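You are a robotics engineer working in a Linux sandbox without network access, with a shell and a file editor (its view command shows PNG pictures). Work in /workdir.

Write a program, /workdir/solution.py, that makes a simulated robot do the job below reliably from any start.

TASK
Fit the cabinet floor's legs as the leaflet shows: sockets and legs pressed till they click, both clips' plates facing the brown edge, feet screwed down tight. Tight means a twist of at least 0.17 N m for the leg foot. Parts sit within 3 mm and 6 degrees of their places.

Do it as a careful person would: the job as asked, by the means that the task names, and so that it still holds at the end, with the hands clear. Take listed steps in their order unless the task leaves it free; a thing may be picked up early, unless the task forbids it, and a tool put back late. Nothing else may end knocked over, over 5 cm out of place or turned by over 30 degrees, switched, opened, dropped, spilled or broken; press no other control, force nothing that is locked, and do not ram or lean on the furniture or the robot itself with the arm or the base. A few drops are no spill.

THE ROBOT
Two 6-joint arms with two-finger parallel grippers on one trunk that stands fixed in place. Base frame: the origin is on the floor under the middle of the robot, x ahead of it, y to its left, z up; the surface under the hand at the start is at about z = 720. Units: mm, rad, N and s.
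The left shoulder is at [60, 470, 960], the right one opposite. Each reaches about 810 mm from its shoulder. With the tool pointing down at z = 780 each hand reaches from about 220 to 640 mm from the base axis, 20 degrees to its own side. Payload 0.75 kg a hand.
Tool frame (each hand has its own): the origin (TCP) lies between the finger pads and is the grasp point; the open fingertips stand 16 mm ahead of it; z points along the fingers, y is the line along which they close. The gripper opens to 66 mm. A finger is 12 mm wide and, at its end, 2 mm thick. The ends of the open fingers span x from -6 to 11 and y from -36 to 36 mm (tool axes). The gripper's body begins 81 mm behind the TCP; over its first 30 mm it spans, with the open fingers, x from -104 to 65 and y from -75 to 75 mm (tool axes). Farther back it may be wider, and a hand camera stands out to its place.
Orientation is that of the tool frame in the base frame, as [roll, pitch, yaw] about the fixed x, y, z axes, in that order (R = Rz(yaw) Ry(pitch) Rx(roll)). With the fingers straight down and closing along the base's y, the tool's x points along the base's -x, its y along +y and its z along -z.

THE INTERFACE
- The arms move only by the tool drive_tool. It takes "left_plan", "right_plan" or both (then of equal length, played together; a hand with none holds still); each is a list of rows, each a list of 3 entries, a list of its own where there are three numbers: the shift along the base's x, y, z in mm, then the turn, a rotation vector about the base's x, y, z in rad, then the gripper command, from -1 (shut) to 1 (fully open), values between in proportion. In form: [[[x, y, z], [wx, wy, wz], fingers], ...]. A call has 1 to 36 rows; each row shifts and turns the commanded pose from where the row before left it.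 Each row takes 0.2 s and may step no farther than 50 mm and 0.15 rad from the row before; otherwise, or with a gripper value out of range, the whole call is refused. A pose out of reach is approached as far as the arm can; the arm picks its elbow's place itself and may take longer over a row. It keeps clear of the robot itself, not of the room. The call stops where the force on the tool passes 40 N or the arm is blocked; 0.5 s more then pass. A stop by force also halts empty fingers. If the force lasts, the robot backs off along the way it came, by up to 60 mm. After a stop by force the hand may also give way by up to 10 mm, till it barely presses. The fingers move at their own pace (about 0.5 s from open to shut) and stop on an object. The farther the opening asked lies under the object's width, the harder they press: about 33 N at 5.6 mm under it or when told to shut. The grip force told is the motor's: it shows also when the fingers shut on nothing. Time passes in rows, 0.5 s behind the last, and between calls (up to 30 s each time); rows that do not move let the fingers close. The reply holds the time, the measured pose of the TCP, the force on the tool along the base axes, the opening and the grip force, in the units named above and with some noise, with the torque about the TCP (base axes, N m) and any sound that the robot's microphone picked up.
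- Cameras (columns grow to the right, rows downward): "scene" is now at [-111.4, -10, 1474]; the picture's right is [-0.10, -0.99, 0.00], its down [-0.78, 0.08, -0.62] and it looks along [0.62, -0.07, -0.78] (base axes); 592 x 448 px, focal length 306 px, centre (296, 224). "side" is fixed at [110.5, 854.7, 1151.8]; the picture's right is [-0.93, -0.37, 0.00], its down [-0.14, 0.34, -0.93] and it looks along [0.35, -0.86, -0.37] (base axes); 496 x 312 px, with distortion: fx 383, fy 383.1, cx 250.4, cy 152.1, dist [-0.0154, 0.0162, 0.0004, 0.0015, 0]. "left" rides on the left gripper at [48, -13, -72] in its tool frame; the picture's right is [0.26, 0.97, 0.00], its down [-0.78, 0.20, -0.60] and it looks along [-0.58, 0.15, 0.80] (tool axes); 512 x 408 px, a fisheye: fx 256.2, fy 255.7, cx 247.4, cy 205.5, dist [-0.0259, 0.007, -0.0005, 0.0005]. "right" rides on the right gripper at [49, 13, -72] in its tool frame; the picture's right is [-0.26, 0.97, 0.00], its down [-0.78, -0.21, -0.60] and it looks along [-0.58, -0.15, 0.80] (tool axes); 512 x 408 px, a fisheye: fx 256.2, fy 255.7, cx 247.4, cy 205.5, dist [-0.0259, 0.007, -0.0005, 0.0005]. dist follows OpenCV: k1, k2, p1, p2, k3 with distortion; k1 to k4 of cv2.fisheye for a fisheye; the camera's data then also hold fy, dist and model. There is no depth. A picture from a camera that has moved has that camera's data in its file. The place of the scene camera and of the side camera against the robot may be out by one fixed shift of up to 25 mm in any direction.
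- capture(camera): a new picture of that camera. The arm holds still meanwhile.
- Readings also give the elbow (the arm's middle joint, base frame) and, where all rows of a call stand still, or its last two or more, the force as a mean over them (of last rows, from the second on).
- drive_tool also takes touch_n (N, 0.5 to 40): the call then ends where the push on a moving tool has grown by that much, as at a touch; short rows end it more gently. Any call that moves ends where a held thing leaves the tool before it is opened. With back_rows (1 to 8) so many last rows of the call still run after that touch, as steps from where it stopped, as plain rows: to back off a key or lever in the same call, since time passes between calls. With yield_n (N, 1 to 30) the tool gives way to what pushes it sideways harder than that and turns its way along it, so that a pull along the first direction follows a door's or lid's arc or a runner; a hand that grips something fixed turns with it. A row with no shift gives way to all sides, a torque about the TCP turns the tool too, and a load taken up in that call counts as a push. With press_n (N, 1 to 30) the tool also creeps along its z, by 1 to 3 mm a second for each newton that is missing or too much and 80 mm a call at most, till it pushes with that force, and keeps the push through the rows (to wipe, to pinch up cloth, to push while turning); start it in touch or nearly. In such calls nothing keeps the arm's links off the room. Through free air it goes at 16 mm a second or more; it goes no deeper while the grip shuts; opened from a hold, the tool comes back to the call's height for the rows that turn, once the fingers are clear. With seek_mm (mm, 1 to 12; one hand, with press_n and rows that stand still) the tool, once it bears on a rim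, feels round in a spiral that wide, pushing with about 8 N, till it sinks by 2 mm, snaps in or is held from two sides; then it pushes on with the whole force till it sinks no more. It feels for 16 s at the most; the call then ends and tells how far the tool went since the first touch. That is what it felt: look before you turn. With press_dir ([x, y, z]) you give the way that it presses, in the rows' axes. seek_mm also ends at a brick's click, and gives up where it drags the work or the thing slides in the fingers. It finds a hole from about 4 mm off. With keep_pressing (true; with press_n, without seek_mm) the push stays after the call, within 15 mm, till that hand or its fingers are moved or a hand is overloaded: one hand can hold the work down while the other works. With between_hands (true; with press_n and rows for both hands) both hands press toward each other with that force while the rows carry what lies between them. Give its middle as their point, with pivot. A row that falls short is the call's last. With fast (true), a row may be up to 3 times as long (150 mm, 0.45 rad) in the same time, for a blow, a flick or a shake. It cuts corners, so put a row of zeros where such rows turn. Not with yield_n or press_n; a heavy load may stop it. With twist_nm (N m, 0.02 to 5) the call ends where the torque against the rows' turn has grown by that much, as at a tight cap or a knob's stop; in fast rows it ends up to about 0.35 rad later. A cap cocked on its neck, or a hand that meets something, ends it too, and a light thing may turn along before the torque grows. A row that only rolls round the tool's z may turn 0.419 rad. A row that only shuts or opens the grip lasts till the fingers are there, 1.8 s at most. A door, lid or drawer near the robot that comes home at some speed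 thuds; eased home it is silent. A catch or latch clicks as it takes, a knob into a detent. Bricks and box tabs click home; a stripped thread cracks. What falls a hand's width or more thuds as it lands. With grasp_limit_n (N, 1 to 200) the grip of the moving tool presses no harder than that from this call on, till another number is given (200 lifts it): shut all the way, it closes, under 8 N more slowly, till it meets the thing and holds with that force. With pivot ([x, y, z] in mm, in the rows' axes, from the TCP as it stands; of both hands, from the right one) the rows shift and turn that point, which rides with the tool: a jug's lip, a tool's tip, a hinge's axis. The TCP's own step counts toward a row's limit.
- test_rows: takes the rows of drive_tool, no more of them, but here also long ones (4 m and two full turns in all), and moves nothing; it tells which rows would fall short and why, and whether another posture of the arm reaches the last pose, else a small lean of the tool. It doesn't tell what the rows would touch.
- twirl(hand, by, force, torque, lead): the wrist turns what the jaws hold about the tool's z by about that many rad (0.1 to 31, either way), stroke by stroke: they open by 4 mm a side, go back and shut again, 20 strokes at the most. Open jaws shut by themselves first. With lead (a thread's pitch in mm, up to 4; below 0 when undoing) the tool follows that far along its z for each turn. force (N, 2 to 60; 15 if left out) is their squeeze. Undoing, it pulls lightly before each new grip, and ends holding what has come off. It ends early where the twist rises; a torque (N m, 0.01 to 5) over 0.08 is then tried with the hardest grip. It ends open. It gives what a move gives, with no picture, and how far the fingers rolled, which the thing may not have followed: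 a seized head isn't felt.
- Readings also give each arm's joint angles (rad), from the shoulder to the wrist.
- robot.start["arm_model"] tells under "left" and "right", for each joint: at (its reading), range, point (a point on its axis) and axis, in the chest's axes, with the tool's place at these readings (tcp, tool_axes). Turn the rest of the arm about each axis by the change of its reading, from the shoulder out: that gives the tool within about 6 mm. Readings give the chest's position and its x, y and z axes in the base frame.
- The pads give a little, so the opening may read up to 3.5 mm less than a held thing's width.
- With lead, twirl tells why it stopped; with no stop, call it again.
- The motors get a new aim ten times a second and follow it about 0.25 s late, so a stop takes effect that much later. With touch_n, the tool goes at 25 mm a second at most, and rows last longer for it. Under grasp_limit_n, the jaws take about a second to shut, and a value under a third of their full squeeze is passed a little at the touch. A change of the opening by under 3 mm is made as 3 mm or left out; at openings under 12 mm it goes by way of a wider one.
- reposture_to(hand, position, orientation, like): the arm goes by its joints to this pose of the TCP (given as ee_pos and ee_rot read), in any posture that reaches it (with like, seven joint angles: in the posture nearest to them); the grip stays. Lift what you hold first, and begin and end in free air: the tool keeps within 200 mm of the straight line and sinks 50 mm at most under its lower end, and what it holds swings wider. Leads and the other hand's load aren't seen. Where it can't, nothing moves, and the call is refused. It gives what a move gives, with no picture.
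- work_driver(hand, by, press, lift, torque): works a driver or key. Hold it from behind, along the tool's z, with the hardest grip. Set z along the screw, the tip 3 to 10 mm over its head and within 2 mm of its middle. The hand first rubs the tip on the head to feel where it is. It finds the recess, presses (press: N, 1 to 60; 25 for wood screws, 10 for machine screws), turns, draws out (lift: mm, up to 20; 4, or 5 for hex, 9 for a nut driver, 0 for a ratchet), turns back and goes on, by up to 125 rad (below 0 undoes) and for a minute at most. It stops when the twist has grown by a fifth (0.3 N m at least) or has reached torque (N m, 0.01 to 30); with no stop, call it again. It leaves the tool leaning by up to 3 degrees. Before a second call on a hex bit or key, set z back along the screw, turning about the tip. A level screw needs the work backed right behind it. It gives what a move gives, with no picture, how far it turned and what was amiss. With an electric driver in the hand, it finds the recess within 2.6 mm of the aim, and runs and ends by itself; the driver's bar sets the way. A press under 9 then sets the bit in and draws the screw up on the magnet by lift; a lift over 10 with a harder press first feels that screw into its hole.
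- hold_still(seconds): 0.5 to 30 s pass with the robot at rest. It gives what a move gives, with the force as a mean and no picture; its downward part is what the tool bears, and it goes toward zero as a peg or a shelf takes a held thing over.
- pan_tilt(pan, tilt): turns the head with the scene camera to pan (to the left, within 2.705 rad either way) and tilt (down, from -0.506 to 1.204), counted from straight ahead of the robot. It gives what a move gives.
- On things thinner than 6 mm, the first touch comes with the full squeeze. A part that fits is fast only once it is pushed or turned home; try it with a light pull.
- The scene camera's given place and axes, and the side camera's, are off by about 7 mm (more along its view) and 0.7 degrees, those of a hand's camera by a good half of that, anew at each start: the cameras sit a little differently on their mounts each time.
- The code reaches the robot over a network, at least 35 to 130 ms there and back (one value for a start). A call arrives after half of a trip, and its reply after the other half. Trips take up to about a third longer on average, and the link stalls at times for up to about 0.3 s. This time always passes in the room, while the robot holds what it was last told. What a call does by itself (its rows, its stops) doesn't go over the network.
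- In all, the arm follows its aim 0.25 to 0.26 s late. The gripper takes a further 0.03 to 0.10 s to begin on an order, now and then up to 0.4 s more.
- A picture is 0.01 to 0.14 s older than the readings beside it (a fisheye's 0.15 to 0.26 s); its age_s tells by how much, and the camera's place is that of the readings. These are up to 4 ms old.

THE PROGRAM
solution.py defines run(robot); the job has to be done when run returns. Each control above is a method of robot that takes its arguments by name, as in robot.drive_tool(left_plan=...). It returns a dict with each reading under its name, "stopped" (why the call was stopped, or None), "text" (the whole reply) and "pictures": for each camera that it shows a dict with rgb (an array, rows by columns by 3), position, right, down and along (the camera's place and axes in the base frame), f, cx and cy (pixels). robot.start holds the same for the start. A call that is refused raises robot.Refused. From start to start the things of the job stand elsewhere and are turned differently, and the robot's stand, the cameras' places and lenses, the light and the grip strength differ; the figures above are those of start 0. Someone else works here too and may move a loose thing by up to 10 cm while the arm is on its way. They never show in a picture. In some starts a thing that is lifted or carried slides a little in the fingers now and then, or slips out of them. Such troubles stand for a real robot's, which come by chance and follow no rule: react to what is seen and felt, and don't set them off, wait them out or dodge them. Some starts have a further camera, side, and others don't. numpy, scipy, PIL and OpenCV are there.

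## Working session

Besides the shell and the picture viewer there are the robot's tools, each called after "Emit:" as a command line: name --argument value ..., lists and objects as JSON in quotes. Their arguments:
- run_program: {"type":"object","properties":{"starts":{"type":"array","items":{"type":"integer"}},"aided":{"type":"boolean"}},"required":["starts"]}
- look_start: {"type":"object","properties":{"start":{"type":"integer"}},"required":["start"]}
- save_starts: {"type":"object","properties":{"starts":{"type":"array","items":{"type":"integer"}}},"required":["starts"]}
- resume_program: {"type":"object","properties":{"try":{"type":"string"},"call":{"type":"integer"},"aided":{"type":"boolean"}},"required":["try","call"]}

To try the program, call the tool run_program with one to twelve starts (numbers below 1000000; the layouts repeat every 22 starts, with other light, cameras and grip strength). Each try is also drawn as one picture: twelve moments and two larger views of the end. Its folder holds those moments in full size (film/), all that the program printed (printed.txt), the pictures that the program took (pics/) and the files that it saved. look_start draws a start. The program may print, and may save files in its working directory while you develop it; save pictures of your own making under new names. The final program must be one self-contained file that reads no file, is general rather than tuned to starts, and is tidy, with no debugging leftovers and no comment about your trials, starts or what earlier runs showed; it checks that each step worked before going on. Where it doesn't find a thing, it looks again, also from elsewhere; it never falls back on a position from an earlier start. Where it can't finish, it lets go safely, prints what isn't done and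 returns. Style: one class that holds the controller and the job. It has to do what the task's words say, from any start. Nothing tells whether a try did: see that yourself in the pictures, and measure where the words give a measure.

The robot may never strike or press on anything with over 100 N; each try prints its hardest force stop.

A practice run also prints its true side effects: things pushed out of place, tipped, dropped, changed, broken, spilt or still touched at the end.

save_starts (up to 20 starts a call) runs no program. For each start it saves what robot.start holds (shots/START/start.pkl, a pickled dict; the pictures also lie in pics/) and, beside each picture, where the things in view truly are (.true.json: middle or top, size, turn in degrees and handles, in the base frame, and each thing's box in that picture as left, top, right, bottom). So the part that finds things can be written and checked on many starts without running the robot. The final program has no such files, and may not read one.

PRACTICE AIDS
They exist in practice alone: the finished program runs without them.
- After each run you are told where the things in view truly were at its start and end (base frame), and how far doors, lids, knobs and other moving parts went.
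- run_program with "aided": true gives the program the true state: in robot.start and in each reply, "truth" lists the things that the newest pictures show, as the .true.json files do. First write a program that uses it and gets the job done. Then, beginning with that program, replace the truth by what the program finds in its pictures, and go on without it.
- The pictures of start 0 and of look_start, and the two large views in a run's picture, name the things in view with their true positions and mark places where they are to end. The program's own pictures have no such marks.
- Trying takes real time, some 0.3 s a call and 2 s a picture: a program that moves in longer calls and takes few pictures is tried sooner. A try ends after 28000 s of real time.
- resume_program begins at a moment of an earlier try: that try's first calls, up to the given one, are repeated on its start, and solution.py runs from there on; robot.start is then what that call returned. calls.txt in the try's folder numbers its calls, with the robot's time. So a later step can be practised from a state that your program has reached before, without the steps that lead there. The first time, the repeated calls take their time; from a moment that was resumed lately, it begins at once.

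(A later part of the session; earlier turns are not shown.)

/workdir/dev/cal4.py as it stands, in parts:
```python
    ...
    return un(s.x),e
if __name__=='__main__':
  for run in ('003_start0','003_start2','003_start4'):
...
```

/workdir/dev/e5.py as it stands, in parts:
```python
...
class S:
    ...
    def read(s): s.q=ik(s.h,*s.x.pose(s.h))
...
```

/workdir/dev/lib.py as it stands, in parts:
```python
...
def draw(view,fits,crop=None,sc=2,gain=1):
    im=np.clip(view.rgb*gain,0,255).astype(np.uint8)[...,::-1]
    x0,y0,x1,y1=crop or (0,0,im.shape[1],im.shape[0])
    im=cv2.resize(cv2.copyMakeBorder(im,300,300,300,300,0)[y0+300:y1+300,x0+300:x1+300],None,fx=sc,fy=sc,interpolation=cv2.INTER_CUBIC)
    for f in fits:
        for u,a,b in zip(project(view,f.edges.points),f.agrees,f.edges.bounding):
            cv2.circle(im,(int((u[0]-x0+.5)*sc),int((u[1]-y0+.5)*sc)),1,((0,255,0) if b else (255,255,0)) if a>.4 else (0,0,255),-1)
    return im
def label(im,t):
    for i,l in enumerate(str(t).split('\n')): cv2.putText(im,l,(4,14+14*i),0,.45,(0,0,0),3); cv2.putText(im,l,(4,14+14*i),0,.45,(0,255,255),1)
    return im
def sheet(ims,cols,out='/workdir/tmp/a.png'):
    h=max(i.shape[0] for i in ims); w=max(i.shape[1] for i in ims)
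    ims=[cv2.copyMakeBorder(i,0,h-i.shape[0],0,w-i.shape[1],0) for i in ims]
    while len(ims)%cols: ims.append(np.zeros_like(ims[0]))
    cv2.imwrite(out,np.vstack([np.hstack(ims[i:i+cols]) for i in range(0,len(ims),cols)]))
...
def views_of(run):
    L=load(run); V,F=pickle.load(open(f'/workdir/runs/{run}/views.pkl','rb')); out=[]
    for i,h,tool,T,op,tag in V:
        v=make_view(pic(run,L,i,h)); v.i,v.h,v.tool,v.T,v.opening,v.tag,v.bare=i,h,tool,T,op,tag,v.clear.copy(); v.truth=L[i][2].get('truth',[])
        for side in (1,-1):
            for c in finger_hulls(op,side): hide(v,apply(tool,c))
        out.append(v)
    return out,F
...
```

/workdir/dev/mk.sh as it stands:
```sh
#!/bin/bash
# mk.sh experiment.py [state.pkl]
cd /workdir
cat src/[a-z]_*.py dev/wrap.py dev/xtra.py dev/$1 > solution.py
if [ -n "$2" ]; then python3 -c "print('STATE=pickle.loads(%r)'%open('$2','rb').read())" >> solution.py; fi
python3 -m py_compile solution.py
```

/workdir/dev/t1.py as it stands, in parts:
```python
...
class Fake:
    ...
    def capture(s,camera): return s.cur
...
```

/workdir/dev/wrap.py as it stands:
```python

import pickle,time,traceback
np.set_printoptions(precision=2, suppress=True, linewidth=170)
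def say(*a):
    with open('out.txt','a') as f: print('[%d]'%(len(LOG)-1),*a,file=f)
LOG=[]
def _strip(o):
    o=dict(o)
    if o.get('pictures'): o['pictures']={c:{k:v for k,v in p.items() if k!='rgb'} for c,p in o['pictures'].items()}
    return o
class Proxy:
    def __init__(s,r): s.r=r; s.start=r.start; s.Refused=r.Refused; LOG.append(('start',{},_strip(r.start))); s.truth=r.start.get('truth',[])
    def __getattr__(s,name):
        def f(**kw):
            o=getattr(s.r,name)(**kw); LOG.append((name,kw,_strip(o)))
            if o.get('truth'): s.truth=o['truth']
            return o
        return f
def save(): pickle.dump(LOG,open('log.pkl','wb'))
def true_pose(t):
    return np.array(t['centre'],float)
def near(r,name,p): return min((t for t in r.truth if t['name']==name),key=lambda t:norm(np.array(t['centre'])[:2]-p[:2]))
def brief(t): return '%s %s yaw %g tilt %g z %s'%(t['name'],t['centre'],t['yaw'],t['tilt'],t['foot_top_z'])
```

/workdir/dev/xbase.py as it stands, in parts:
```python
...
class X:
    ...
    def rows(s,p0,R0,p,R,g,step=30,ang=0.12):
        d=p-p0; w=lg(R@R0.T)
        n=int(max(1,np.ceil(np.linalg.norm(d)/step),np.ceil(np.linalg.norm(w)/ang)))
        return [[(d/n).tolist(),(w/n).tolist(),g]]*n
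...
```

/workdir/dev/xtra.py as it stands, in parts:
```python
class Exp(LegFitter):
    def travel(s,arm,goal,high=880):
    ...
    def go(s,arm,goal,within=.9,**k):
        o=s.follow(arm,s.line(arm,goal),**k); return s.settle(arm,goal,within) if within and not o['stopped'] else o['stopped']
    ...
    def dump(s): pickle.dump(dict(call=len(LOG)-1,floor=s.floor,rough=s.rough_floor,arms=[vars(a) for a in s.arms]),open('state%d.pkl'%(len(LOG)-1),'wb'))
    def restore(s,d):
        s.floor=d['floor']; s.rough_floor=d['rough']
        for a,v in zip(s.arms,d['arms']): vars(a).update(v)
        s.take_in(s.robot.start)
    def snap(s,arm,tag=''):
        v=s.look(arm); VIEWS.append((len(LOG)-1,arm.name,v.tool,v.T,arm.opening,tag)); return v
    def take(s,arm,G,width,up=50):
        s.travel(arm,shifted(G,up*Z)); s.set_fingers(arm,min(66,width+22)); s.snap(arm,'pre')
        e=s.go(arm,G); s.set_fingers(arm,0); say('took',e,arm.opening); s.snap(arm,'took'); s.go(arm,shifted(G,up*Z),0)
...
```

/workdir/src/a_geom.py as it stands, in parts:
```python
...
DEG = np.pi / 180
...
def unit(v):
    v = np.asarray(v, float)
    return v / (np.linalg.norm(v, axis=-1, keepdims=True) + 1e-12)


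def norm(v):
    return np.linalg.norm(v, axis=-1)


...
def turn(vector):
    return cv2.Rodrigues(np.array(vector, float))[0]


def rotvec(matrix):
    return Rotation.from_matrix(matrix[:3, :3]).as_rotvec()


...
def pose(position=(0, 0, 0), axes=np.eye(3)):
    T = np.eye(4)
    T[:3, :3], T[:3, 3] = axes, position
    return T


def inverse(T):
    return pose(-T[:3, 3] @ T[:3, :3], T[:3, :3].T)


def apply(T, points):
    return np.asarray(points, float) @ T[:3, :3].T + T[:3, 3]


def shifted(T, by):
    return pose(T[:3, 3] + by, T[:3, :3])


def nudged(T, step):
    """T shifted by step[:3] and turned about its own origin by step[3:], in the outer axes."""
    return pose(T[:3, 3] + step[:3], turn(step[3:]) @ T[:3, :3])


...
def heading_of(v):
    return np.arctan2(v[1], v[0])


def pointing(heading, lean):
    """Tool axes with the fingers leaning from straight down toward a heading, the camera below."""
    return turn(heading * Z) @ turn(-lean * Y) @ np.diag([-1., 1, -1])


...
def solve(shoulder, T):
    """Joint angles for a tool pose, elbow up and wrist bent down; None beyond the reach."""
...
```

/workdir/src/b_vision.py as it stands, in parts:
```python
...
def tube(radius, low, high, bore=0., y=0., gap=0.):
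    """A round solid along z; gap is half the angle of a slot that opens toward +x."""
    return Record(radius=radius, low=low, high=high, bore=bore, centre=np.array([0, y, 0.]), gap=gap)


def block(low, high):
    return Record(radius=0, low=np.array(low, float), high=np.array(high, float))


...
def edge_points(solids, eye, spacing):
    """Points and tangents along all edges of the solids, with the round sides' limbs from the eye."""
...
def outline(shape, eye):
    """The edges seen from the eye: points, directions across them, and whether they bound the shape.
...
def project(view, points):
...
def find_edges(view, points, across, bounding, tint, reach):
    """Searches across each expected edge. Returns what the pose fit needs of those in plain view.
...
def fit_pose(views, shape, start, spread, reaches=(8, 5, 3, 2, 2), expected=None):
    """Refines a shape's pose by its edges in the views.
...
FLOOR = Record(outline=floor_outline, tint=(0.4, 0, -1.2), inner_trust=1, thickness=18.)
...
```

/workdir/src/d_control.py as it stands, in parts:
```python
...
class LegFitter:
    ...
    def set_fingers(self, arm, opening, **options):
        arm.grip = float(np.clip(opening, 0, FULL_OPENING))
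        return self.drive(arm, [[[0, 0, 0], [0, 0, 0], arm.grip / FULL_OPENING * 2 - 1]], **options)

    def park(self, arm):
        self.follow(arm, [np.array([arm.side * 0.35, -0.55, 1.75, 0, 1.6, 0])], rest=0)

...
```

View /workdir/tmp/a.png

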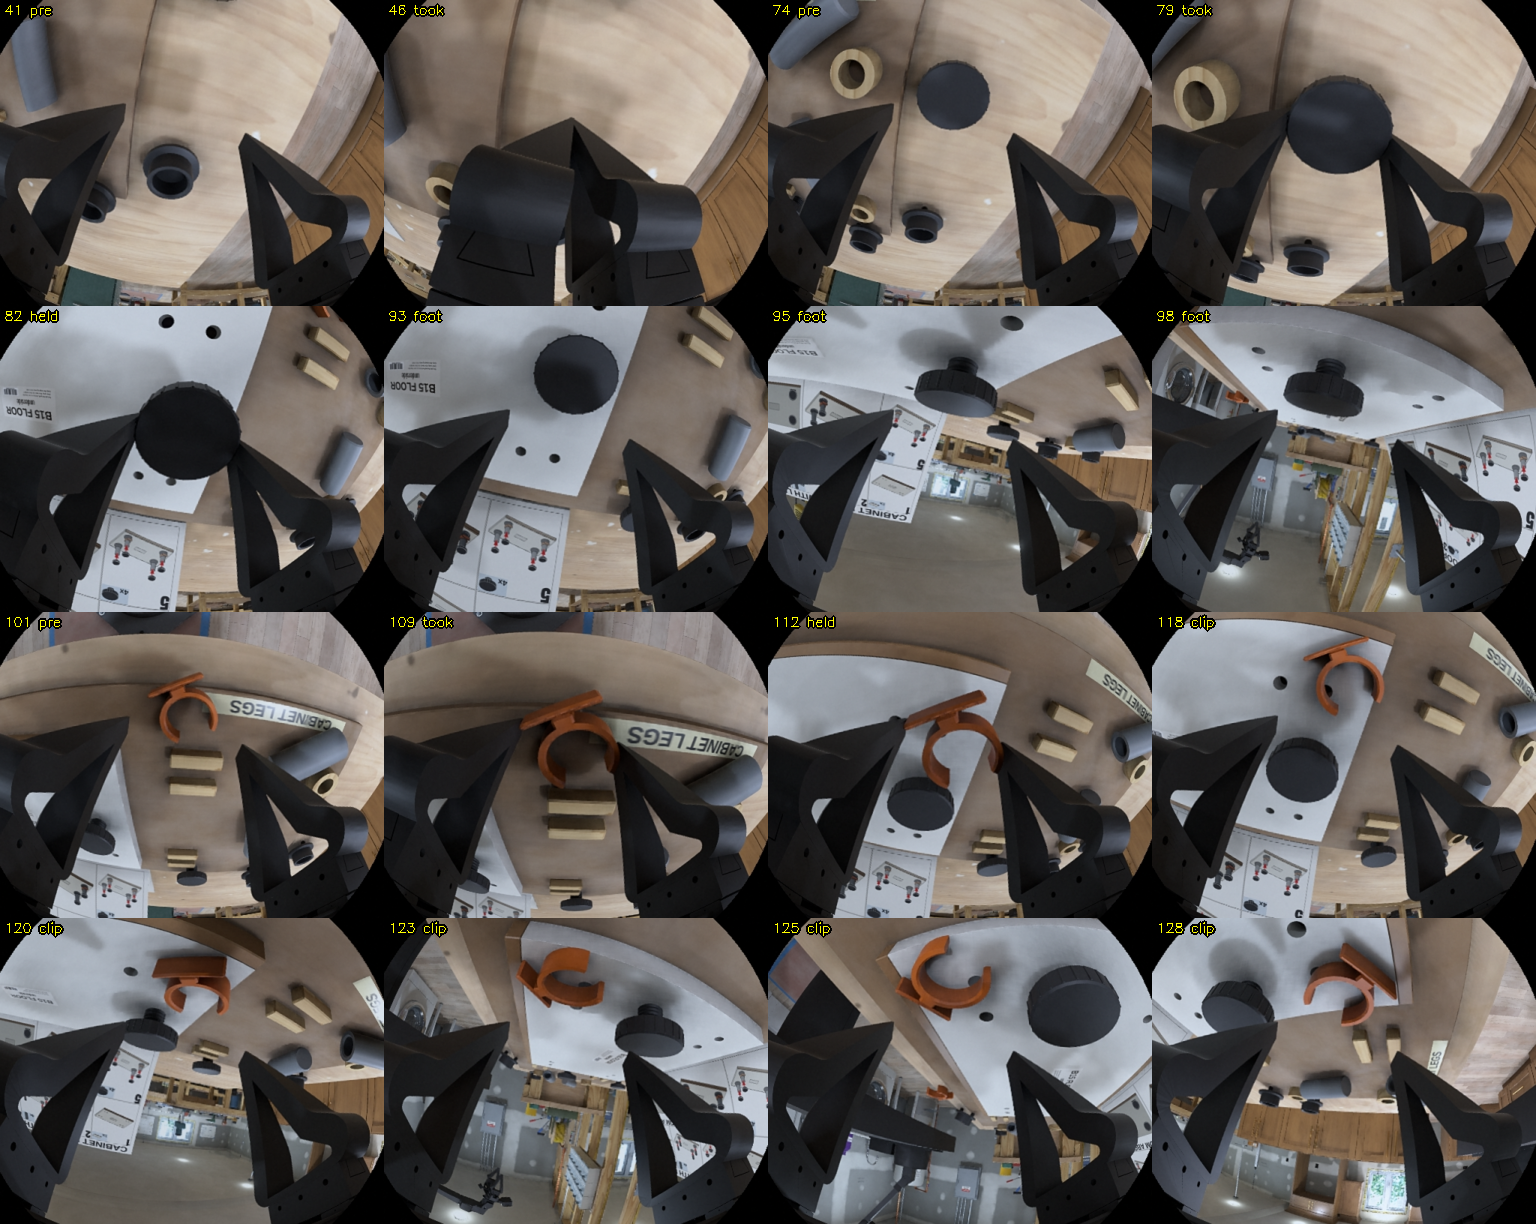

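```bash
cd /workdir; python3 - <<'E'
exec(open('/workdir/dev/lib.py').read())
V,F=views_of('008_start0'); V={v.i:v for v in V}; ims=[]
def z(i,P,half=70,sc=3.5,gain=1.6):
    v=V[i]; u=project(v,np.array(P,float)).astype(int); return label(draw(v,[],(u[0]-half,u[1]-half,u[0]+half,u[1]+half),sc,gain)[::-1,::-1].copy(),i)
for i in (95,98,125,93): ims.append(z(i,[450,91,765],gain=2.2))
for i in (118,120,123,128): ims.append(z(i,[381,104,757],gain=1.2))
sheet(ims,4)
E
```

```text
(no output)
```

View /workdir/tmp/a.png

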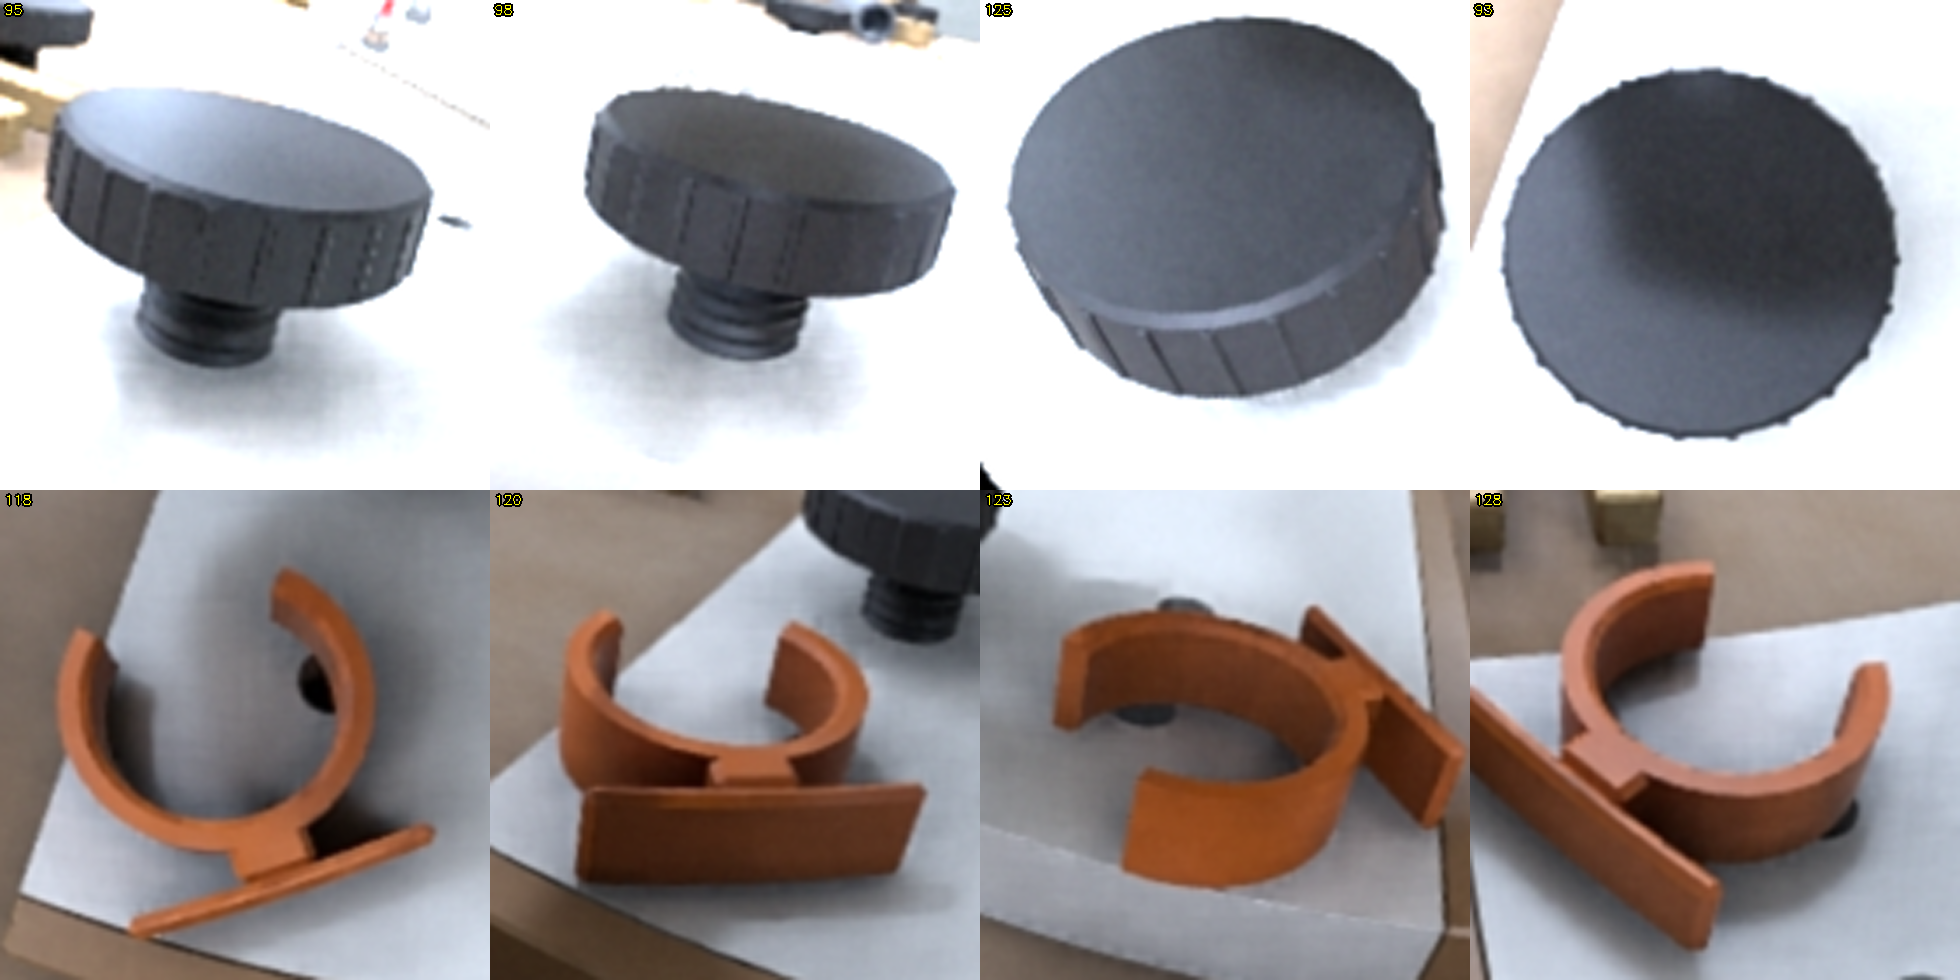

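```bash
cd /workdir; cat > dev/geo.py <<'E'
exec(open('/workdir/dev/lib.py').read())
from scipy.optimize import minimize
def anchor(V,F):
    for v in V:
        f=fit_pose([v],FLOOR,F,[2,2,2,.4*DEG,.4*DEG,.4*DEG],(6,4,3,2,2)); v.T=F@inverse(f.T)@v.T; v.fs=f.score
def shape(solids,tint=(1,0,0),spacing=1.5): return Record(solids=solids,outline=outline,tint=tint,inner_trust=.5,spacing=spacing)
def fitgeo(V,make,g0,T0,spread,tint,names):
    g=np.array(g0,float); T=T0
    for reach in (5,4,3,2,2,2):
        T=fit_pose(V,shape(make(*g),tint),T,spread,(reach,reach)).T
        S=shape(make(*g),tint); rows=[];rhs=[];w=[]
        for v in V:
            eye=apply(inverse(T),v.T[:3,3]); P,A,B=outline(S,eye); e=find_edges(v,apply(T,P),A@T[:3,:3].T,B,tint,reach)
            Pl=apply(inverse(T),e.points); P0,T0_=edge_points(S.solids,eye,S.spacing); idx=np.argmin(norm(Pl[:,None]-P0[None]),1); cols=[]
            for k in range(len(g)):
                for d in (1e-3,-1e-3):
                    g2=g.copy(); g2[k]+=d; P1,_=edge_points(make(*g2),eye,S.spacing)
                    if len(P1)==len(P0): break
                cols.append((((P1-P0)[idx]/d)@T[:3,:3].T*e.slopes).sum(1))
            rows.append(np.c_[np.array(cols).T,e.slopes,np.cross(e.points-T[:3,3],e.slopes)]); rhs.append(e.offsets); w.append(e.strength*np.where(e.bounding,1,.6))
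        J=np.vstack(rows); y=np.concatenate(rhs); w=np.concatenate(w); x=np.zeros(J.shape[1]); pr=np.diag(np.r_[[.3]*len(g),np.array(spread,float)**-2])
        for sc in (reach,reach/2,.8,.6):
            W=w/(1+((y-J@x)/sc)**2)**2; H=J.T@(J*W[:,None])+pr; x=np.linalg.solve(H,J.T@(W*y))
        g+=x[:len(g)]; T=nudged(T,x[len(g):])
    print(' '.join('%s=%.2f(%.2f)'%z for z in zip(names.split(),g,.5*np.sqrt(np.diag(np.linalg.inv(H))))),'at',T[:3,3],rotvec(T)/DEG)
    return shape(make(*g),tint),T
def zoom(v,S,T,half=70,sc=3.5,gain=1.3):
    f=fit_pose([v],S,T,[1e-3]*3+[1e-5]*3,(2,)); u=project(v,T[:3,3]).astype(int)
    return label(draw(v,[f],(u[0]-half,u[1]-half,u[0]+half,u[1]+half),sc,gain)[::-1,::-1].copy(),'%d %.2f'%(v.i,f.score))
if __name__=='__main__':
    V,F=views_of('008_start0'); V=[v for v in V if v.tag in('foot','clip')]; anchor(V,F); print(F[:3,3])
    W=[v for v in V if v.i in (93,95,98,125,123)]
    foot=lambda R,t,r,L:[tube(R,-t,0),tube(r,-L,-t+1)]
    S,T=fitgeo(W,foot,[24.3,12,10,31],pose(np.array([450,91,781])+F[:3,3]-[464.75,-60,750]),[3,3,3,.02,.02,.01],(1,0,0),'R t r L'); ims=[zoom(v,S,T,gain=2) for v in W[:4]]
    W=[v for v in V if v.tag=='clip']
    clip=lambda R,r,h,gap,px,pt,pw,ph,nw,nh:[tube(R,-h,h,r,gap=gap*DEG*10),block([-px,-pw,-ph],[-px+pt,pw,ph]),block([-px+pt,-nw,-nh],[-r-1.5,nw,nh])]
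    best=max((fit_pose(W,shape(clip(19,15.7,7.5,4.5,26,2,21,7,5,7.5),(-.4,0,1.2)),pose(np.array([385+dx,103,757.5])+F[:3,3]-[464.75,-60,750],turn(a*DEG*Z)),[5,5,2,.02,.02,.3]) for a in range(-60,60,10) for dx in (-4,0,4)),key=lambda f:f.score)
    S,T=fitgeo(W,clip,[19,15.7,7.5,4.5,26,2,21,7,5,7.5],best.T,[3,3,3,.02,.02,.1],(-.4,0,1.2),'R r h gap px pt pw ph nw nh'); ims+=[zoom(v,S,T) for v in W[:4]]
    sheet(ims,4)
E
python3 dev/geo.py
cat > dev/e8.py <<'E'
def main(r,J):
    J.restore(STATE); A=J.arms[0]; F=J.floor; B=J.arms[1]
    def get(n,p):
        r.capture(camera='scene'); return near(r,n,np.array(p))
    def put(G,spot,heading,width):
        P=pose(apply(F,[*spot,0]),pointing(heading*DEG,0)); P[2,3]=F[2,3]+G
        J.travel(A,shifted(P,25*Z)); J.snap(A,'held'); e=J.go(A,P); J.set_fingers(A,width+14); J.go(A,shifted(P,60*Z),0); J.set_fingers(A,66); say('put',e)
        return apply(F,[*spot,12])
    def tour(c,tag,views,A=A):
        for h,l,d in views:
            R=pointing(h*DEG,l*DEG); look=R@A.mount[:3,:3]@unit([0,-.45,1]); cam=c-look*d
            G=pose(cam-R@A.mount[:3,3],R)
            if G[2,3]<800: G[2,3]=800
            if J.travel(A,G,840): J.snap(A,tag)
        say([brief(t) for t in r.truth if norm(np.array(t['centre'])-c)<40])
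    t=get('leg socket',[472,421]); J.take(A,pose([*t['centre'][:2],t['foot_top_z'][1]],pointing(0,0)),42)
    c=put(35.5,(-60,110),0,42); tour(c,'socket',[(0,0,130),(0,55,130),(-90,55,130),(30,40,110),(-120,45,110),(-45,20,110)])
    t=get('cabinet leg',[466,287]); J.take(A,pose([*t['centre'][:2],t['centre'][2]+4],pointing(t['yaw']*DEG,0)),31)
    c=put(20,(20,160),0,31); tour(c,'leg',[(0,0,130),(10,45,130),(-90,45,130),(-50,40,110)])
    t=get('cabinet leg',[341,298]); say(brief(t)); tour(np.array(t['centre']),'leg2',[(0,0,130),(-57,20,120),(-110,30,130),(60,30,130)])
    J.park(A); J.dump()
E
dev/mk.sh e8.py runs/008_start0/state38.pkl
```

```text
[462.85 -59.15 750.45]
R=25.17(0.03) t=11.10(0.06) r=9.78(0.06) L=29.63(0.11) at [446.32  93.67 780.93] [-0.33  0.    0.  ]
R=20.64(0.02) r=16.61(0.03) h=7.00(0.04) gap=4.55(0.02) px=28.09(0.04) pt=2.99(0.05) pw=19.72(0.05) ph=6.26(0.05) nw=4.91(0.08) nh=6.45(0.11) at [383.7  110.39 757.78] [-1.12  0.37 34.23]
```

View /workdir/tmp/a.png

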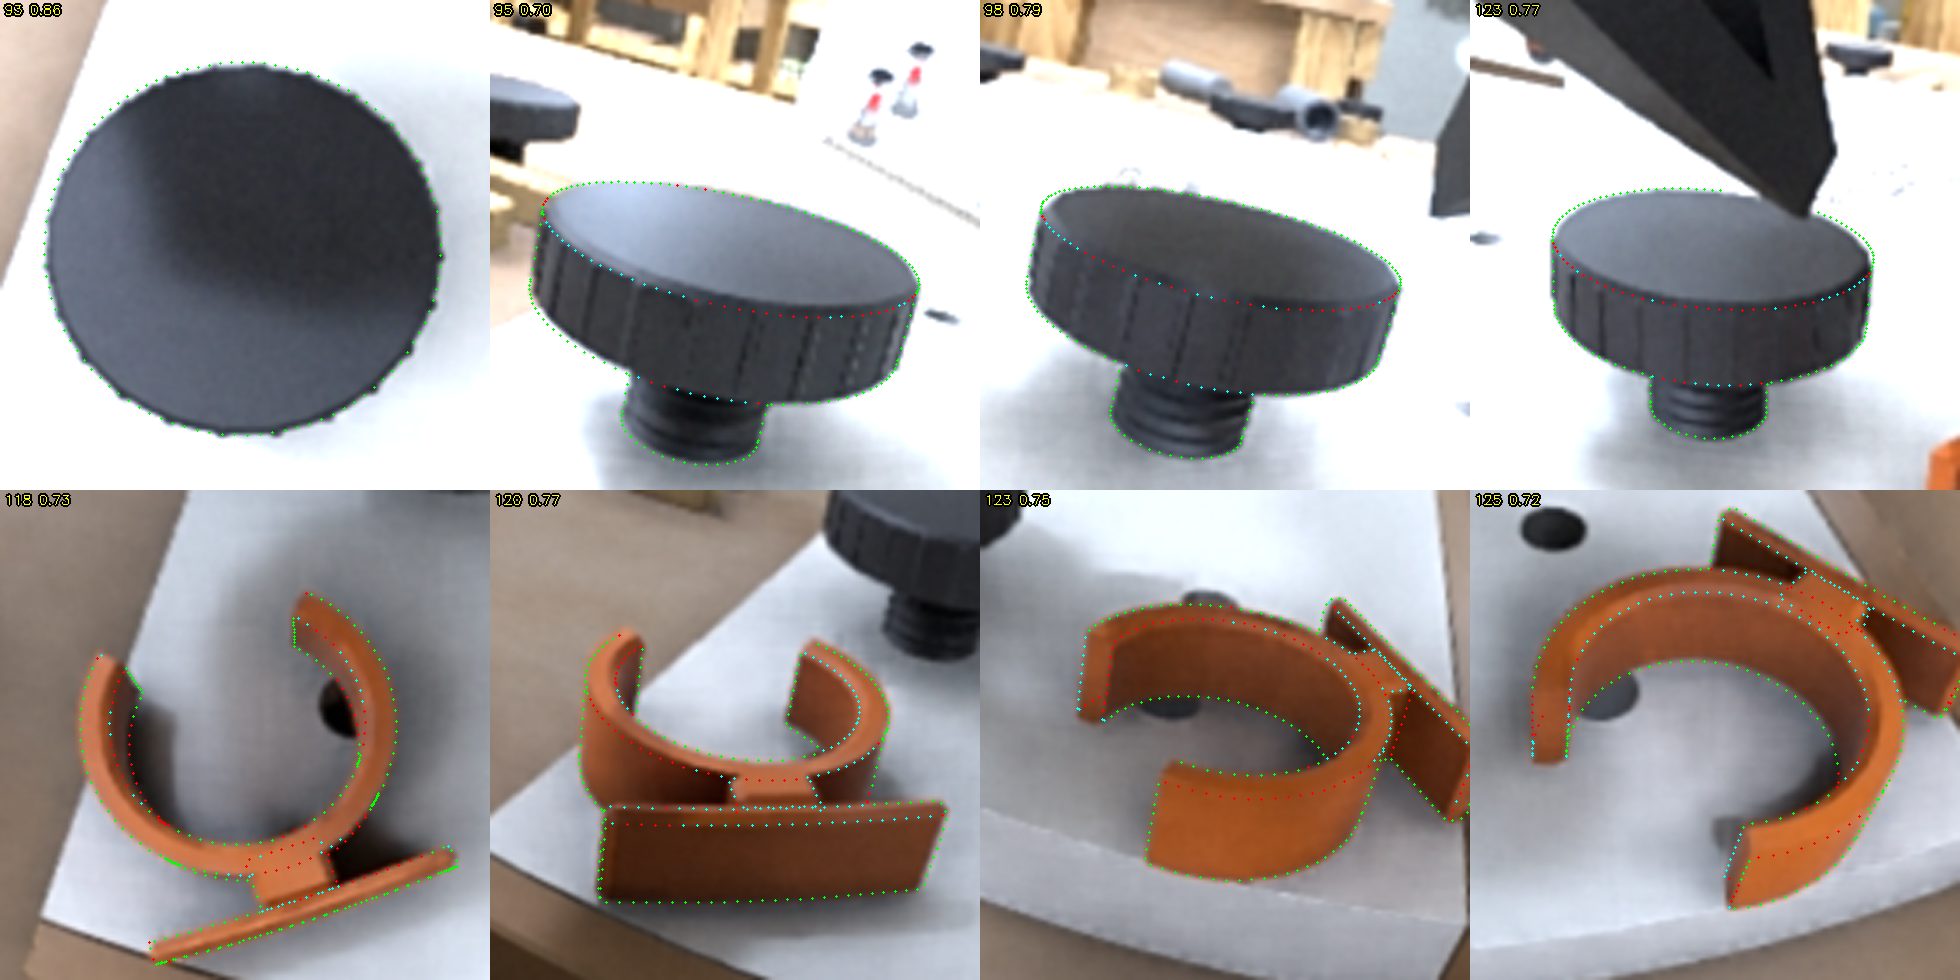

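Emit:
resume_program --try "008_start0" --call 40 --aided true

```text
start 0: the program ran to its end; ended at 247 s after 72 calls; force stops 0; side effects: none; picture: runs/009_start0/film.png
truly, at the start (base frame, mm): toe-kick clip middle [315.0, 182.0, 739.0], turned -64.0 degrees; toe-kick clip middle [267.0, -167.0, 727.0], turned 21.0 degrees; leg socket middle [612.0, 342.0, 749.0], turned 64.0 degrees; cabinet leg middle [341.0, 298.0, 748.0], turned -57.0 degrees; leg foot middle [378.0, 418.0, 735.0], turned -96.0 degrees; leg socket middle [287.0, -300.0, 743.0], turned 0.0 degrees; cabinet leg middle [413.0, -451.0, 748.0], turned 105.0 degrees; leg foot middle [634.0, -378.0, 735.0], turned 40.0 degrees; leg socket middle [472.0, 421.0, 737.0], turned 3.0 degrees; cabinet leg middle [466.0, 287.0, 748.0], turned 14.0 degrees; leg foot middle [590.0, 215.0, 747.0], turned 115.0 degrees; leg socket middle [364.0, -547.0, 737.0], turned -56.0 degrees; cabinet leg middle [507.0, -601.0, 736.0], turned -139.0 degrees; leg foot middle [451.0, -306.0, 747.0], turned 155.0 degrees; cabinet floor middle [460.0, -60.0, 741.0], turned -90.0 degrees; cabinet legs kit board middle [460.0, -60.0, 734.0], turned -90.0 degrees
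truly, at the end (base frame, mm): toe-kick clip middle [312.0, 183.0, 739.0], turned -65.0 degrees; toe-kick clip middle [267.0, -167.0, 727.0], turned 21.0 degrees; leg socket middle [612.0, 342.0, 749.0], turned 64.0 degrees; cabinet leg middle [341.0, 298.0, 748.0], turned -57.0 degrees; leg foot middle [378.0, 418.0, 735.0], turned -96.0 degrees; leg socket middle [287.0, -300.0, 743.0], turned 0.0 degrees; cabinet leg middle [413.0, -451.0, 748.0], turned 105.0 degrees; leg foot middle [634.0, -378.0, 735.0], turned 40.0 degrees; leg socket middle [415.0, 32.0, 767.0], turned 12.0 degrees; cabinet leg middle [475.0, 80.0, 766.0], turned -84.0 degrees; leg foot middle [590.0, 215.0, 747.0], turned 115.0 degrees; leg socket middle [364.0, -547.0, 737.0], turned -56.0 degrees; cabinet leg middle [507.0, -601.0, 736.0], turned -139.0 degrees; leg foot middle [451.0, -306.0, 747.0], turned 155.0 degrees
```

```bash
cd /workdir; cat runs/009_start0/out.txt; python3 - <<'E'
exec(open('/workdir/dev/lib.py').read())
V,F=views_of('009_start0'); ims=[]
def z(v,P,half=70,sc=2.6,gain=1.6):
    u=project(v,np.array(P,float)).astype(int); return label(draw(v,[],(u[0]-half,u[1]-half,u[0]+half,u[1]+half),sc,gain)[::-1,::-1].copy(),v.i)
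for v in V:
    if v.tag=='socket': ims.append(z(v,[413,33,767],gain=2.2))
    if v.tag=='leg': ims.append(z(v,[473,81,766],100,1.82,1.2))
    if v.tag=='leg2': ims.append(z(v,[341,298,748],100,1.82,1.2))
sheet(ims,5)
E
```

```text
[9] took 0.7759389793172422 39.5
[19] put 0.8118354513358712
[34] ['leg socket [415.0, 32.0, 767.0] yaw 12 tilt 25 z [740.0, 795.0]']
[41] took 0.8784860203610902 29.5
[54] put 1.5533211716163875
[61] UNREACHABLE [486.2  105.26 805.34] [-0.66  0.62  1.74 -0.94  0.17  1.1 ]
[61] ['cabinet leg [475.0, 80.0, 766.0] yaw -84 tilt 90 z [744.0, 788.0]']
[62] cabinet leg [341.0, 298.0, 748.0] yaw -57 tilt 90 z [732.0, 763.0]
[71] ['cabinet leg [341.0, 298.0, 748.0] yaw -57 tilt 90 z [732.0, 763.0]']
```

View /workdir/tmp/a.png

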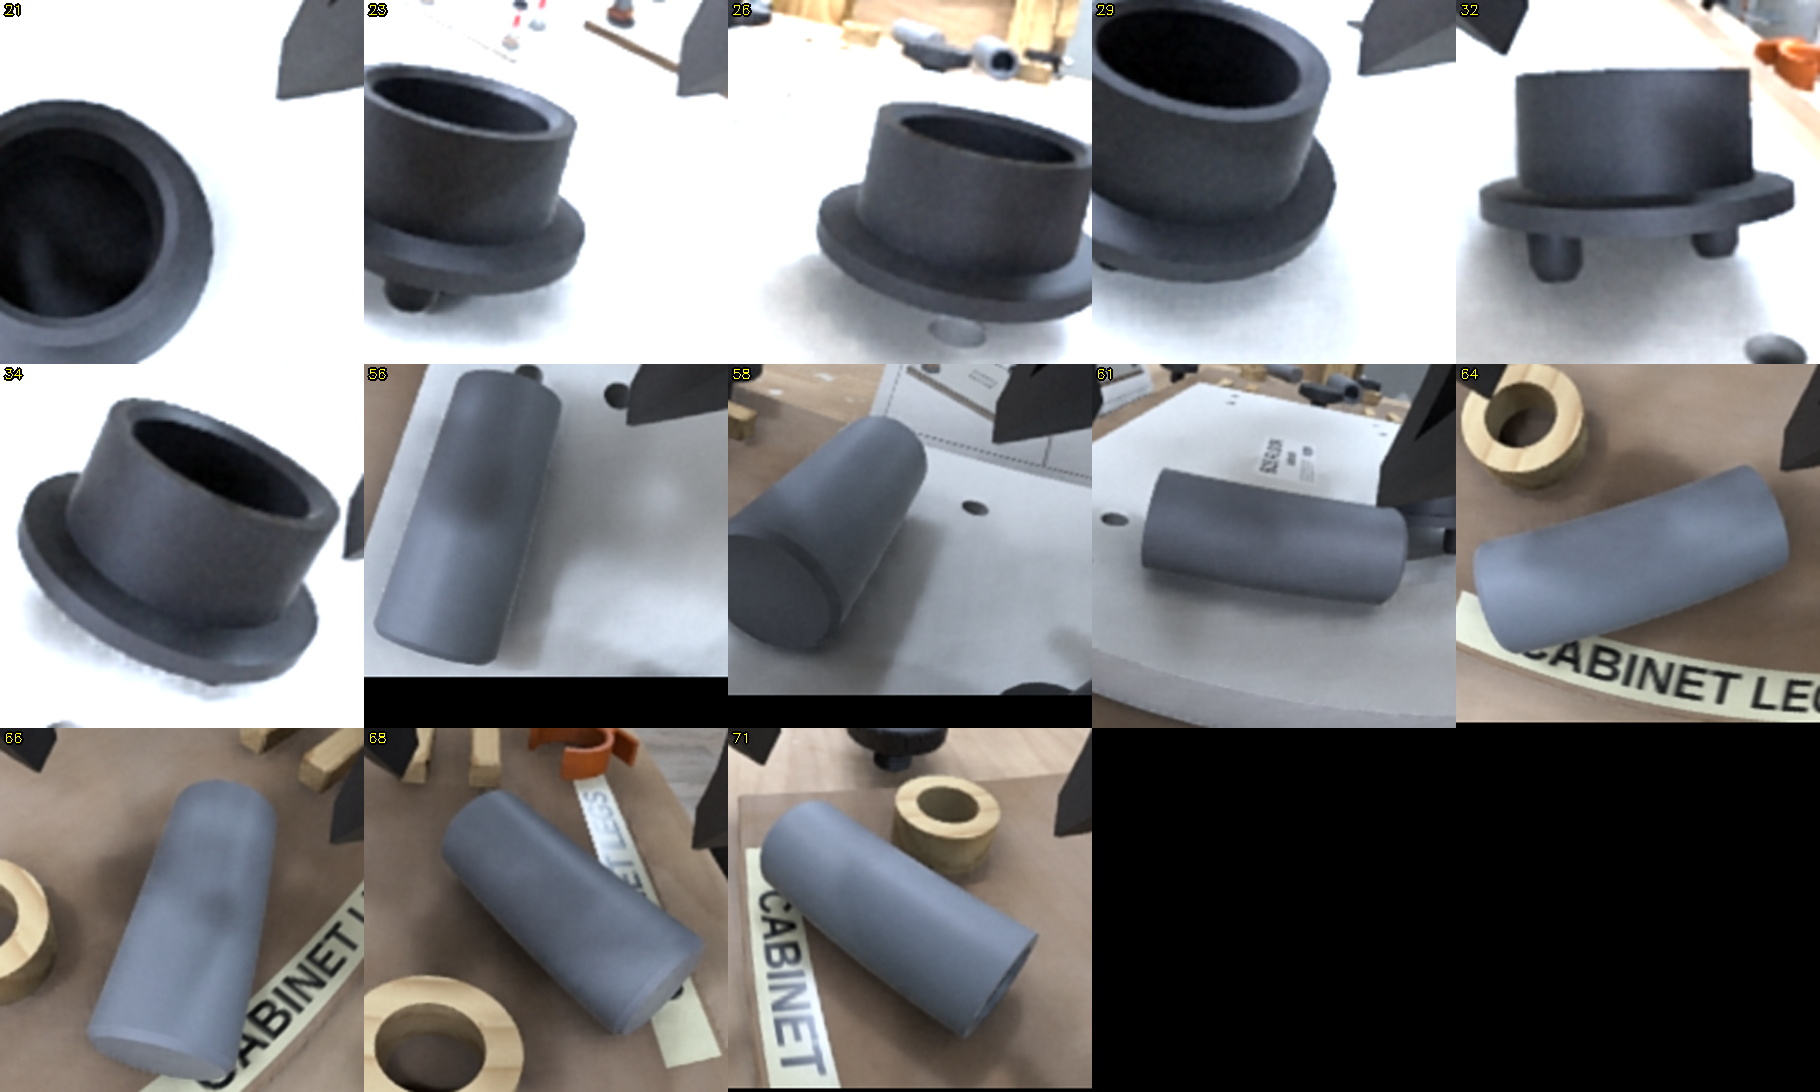

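```bash
cd /workdir; cat > dev/geo2.py <<'E'
__name__='x'; exec(open('/workdir/dev/geo.py').read())
V,F=views_of('009_start0'); V=[v for v in V if v.tag in('socket','leg')]; anchor(V,F); D=F[:3,3]-[464.75,-60,750]
W=[v for v in V if v.tag=='socket']
sock=lambda R,t,Ro,H,Ri,pr,pl,py:[tube(R,0,t),tube(Ro,t-1,H,Ri),tube(pr,-pl,1,y=py),tube(pr,-pl,1,y=-py)]
g=[28,4,20.5,25,16.5,4.3,10,16]
best=max((fit_pose(W,shape(sock(*g),spacing=3),pose(np.array([415,32,767.])+D,turn(a*DEG*Z)@turn(25*DEG*Y))@pose(-7.5*Z),[5,5,5,.1,.1,.2]) for a in range(0,360,20)),key=lambda f:f.score)
S,T=fitgeo(W,sock,g,best.T,[3,3,3,.05,.05,.1],(1,0,0),'R t Ro H Ri pr pl py'); print('x axis heading',heading_of(T[:,0])/DEG,'centre',apply(T,[0,0,7.5])-D); ims=[zoom(v,S,T@pose(),80,3,gain=2) for v in W[1:5]]
W=[v for v in V if v.tag=='leg']
leg=lambda R,L:[tube(R,0,L)]
S,T=fitgeo(W,leg,[16,75],pose(np.array([475,80,766.])+D,turn(6*DEG*Z)@turn(90*DEG*Y))@pose(-37.5*Z),[3,3,3,.1,.1,.1],(1.6,0,-.8),'R L'); ims+=[zoom(v,S,T,160,1.5) for v in W]
sheet(ims,4)
E
python3 dev/geo2.py
```

```text
R=28.04(0.04) t=4.14(0.07) Ro=21.03(0.04) H=24.24(0.07) Ri=18.50(0.11) pr=4.46(0.10) pl=10.28(0.13) py=15.95(0.13) at [411.47  35.1  761.53] [ 16.87  20.81 -76.97]
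x axis heading -78.28907988217522 centre [414.02  31.18 767.89]
R=15.84(0.05) L=74.68(0.20) at [434.99  76.86 766.69] [-4.88 89.96  4.94]
```

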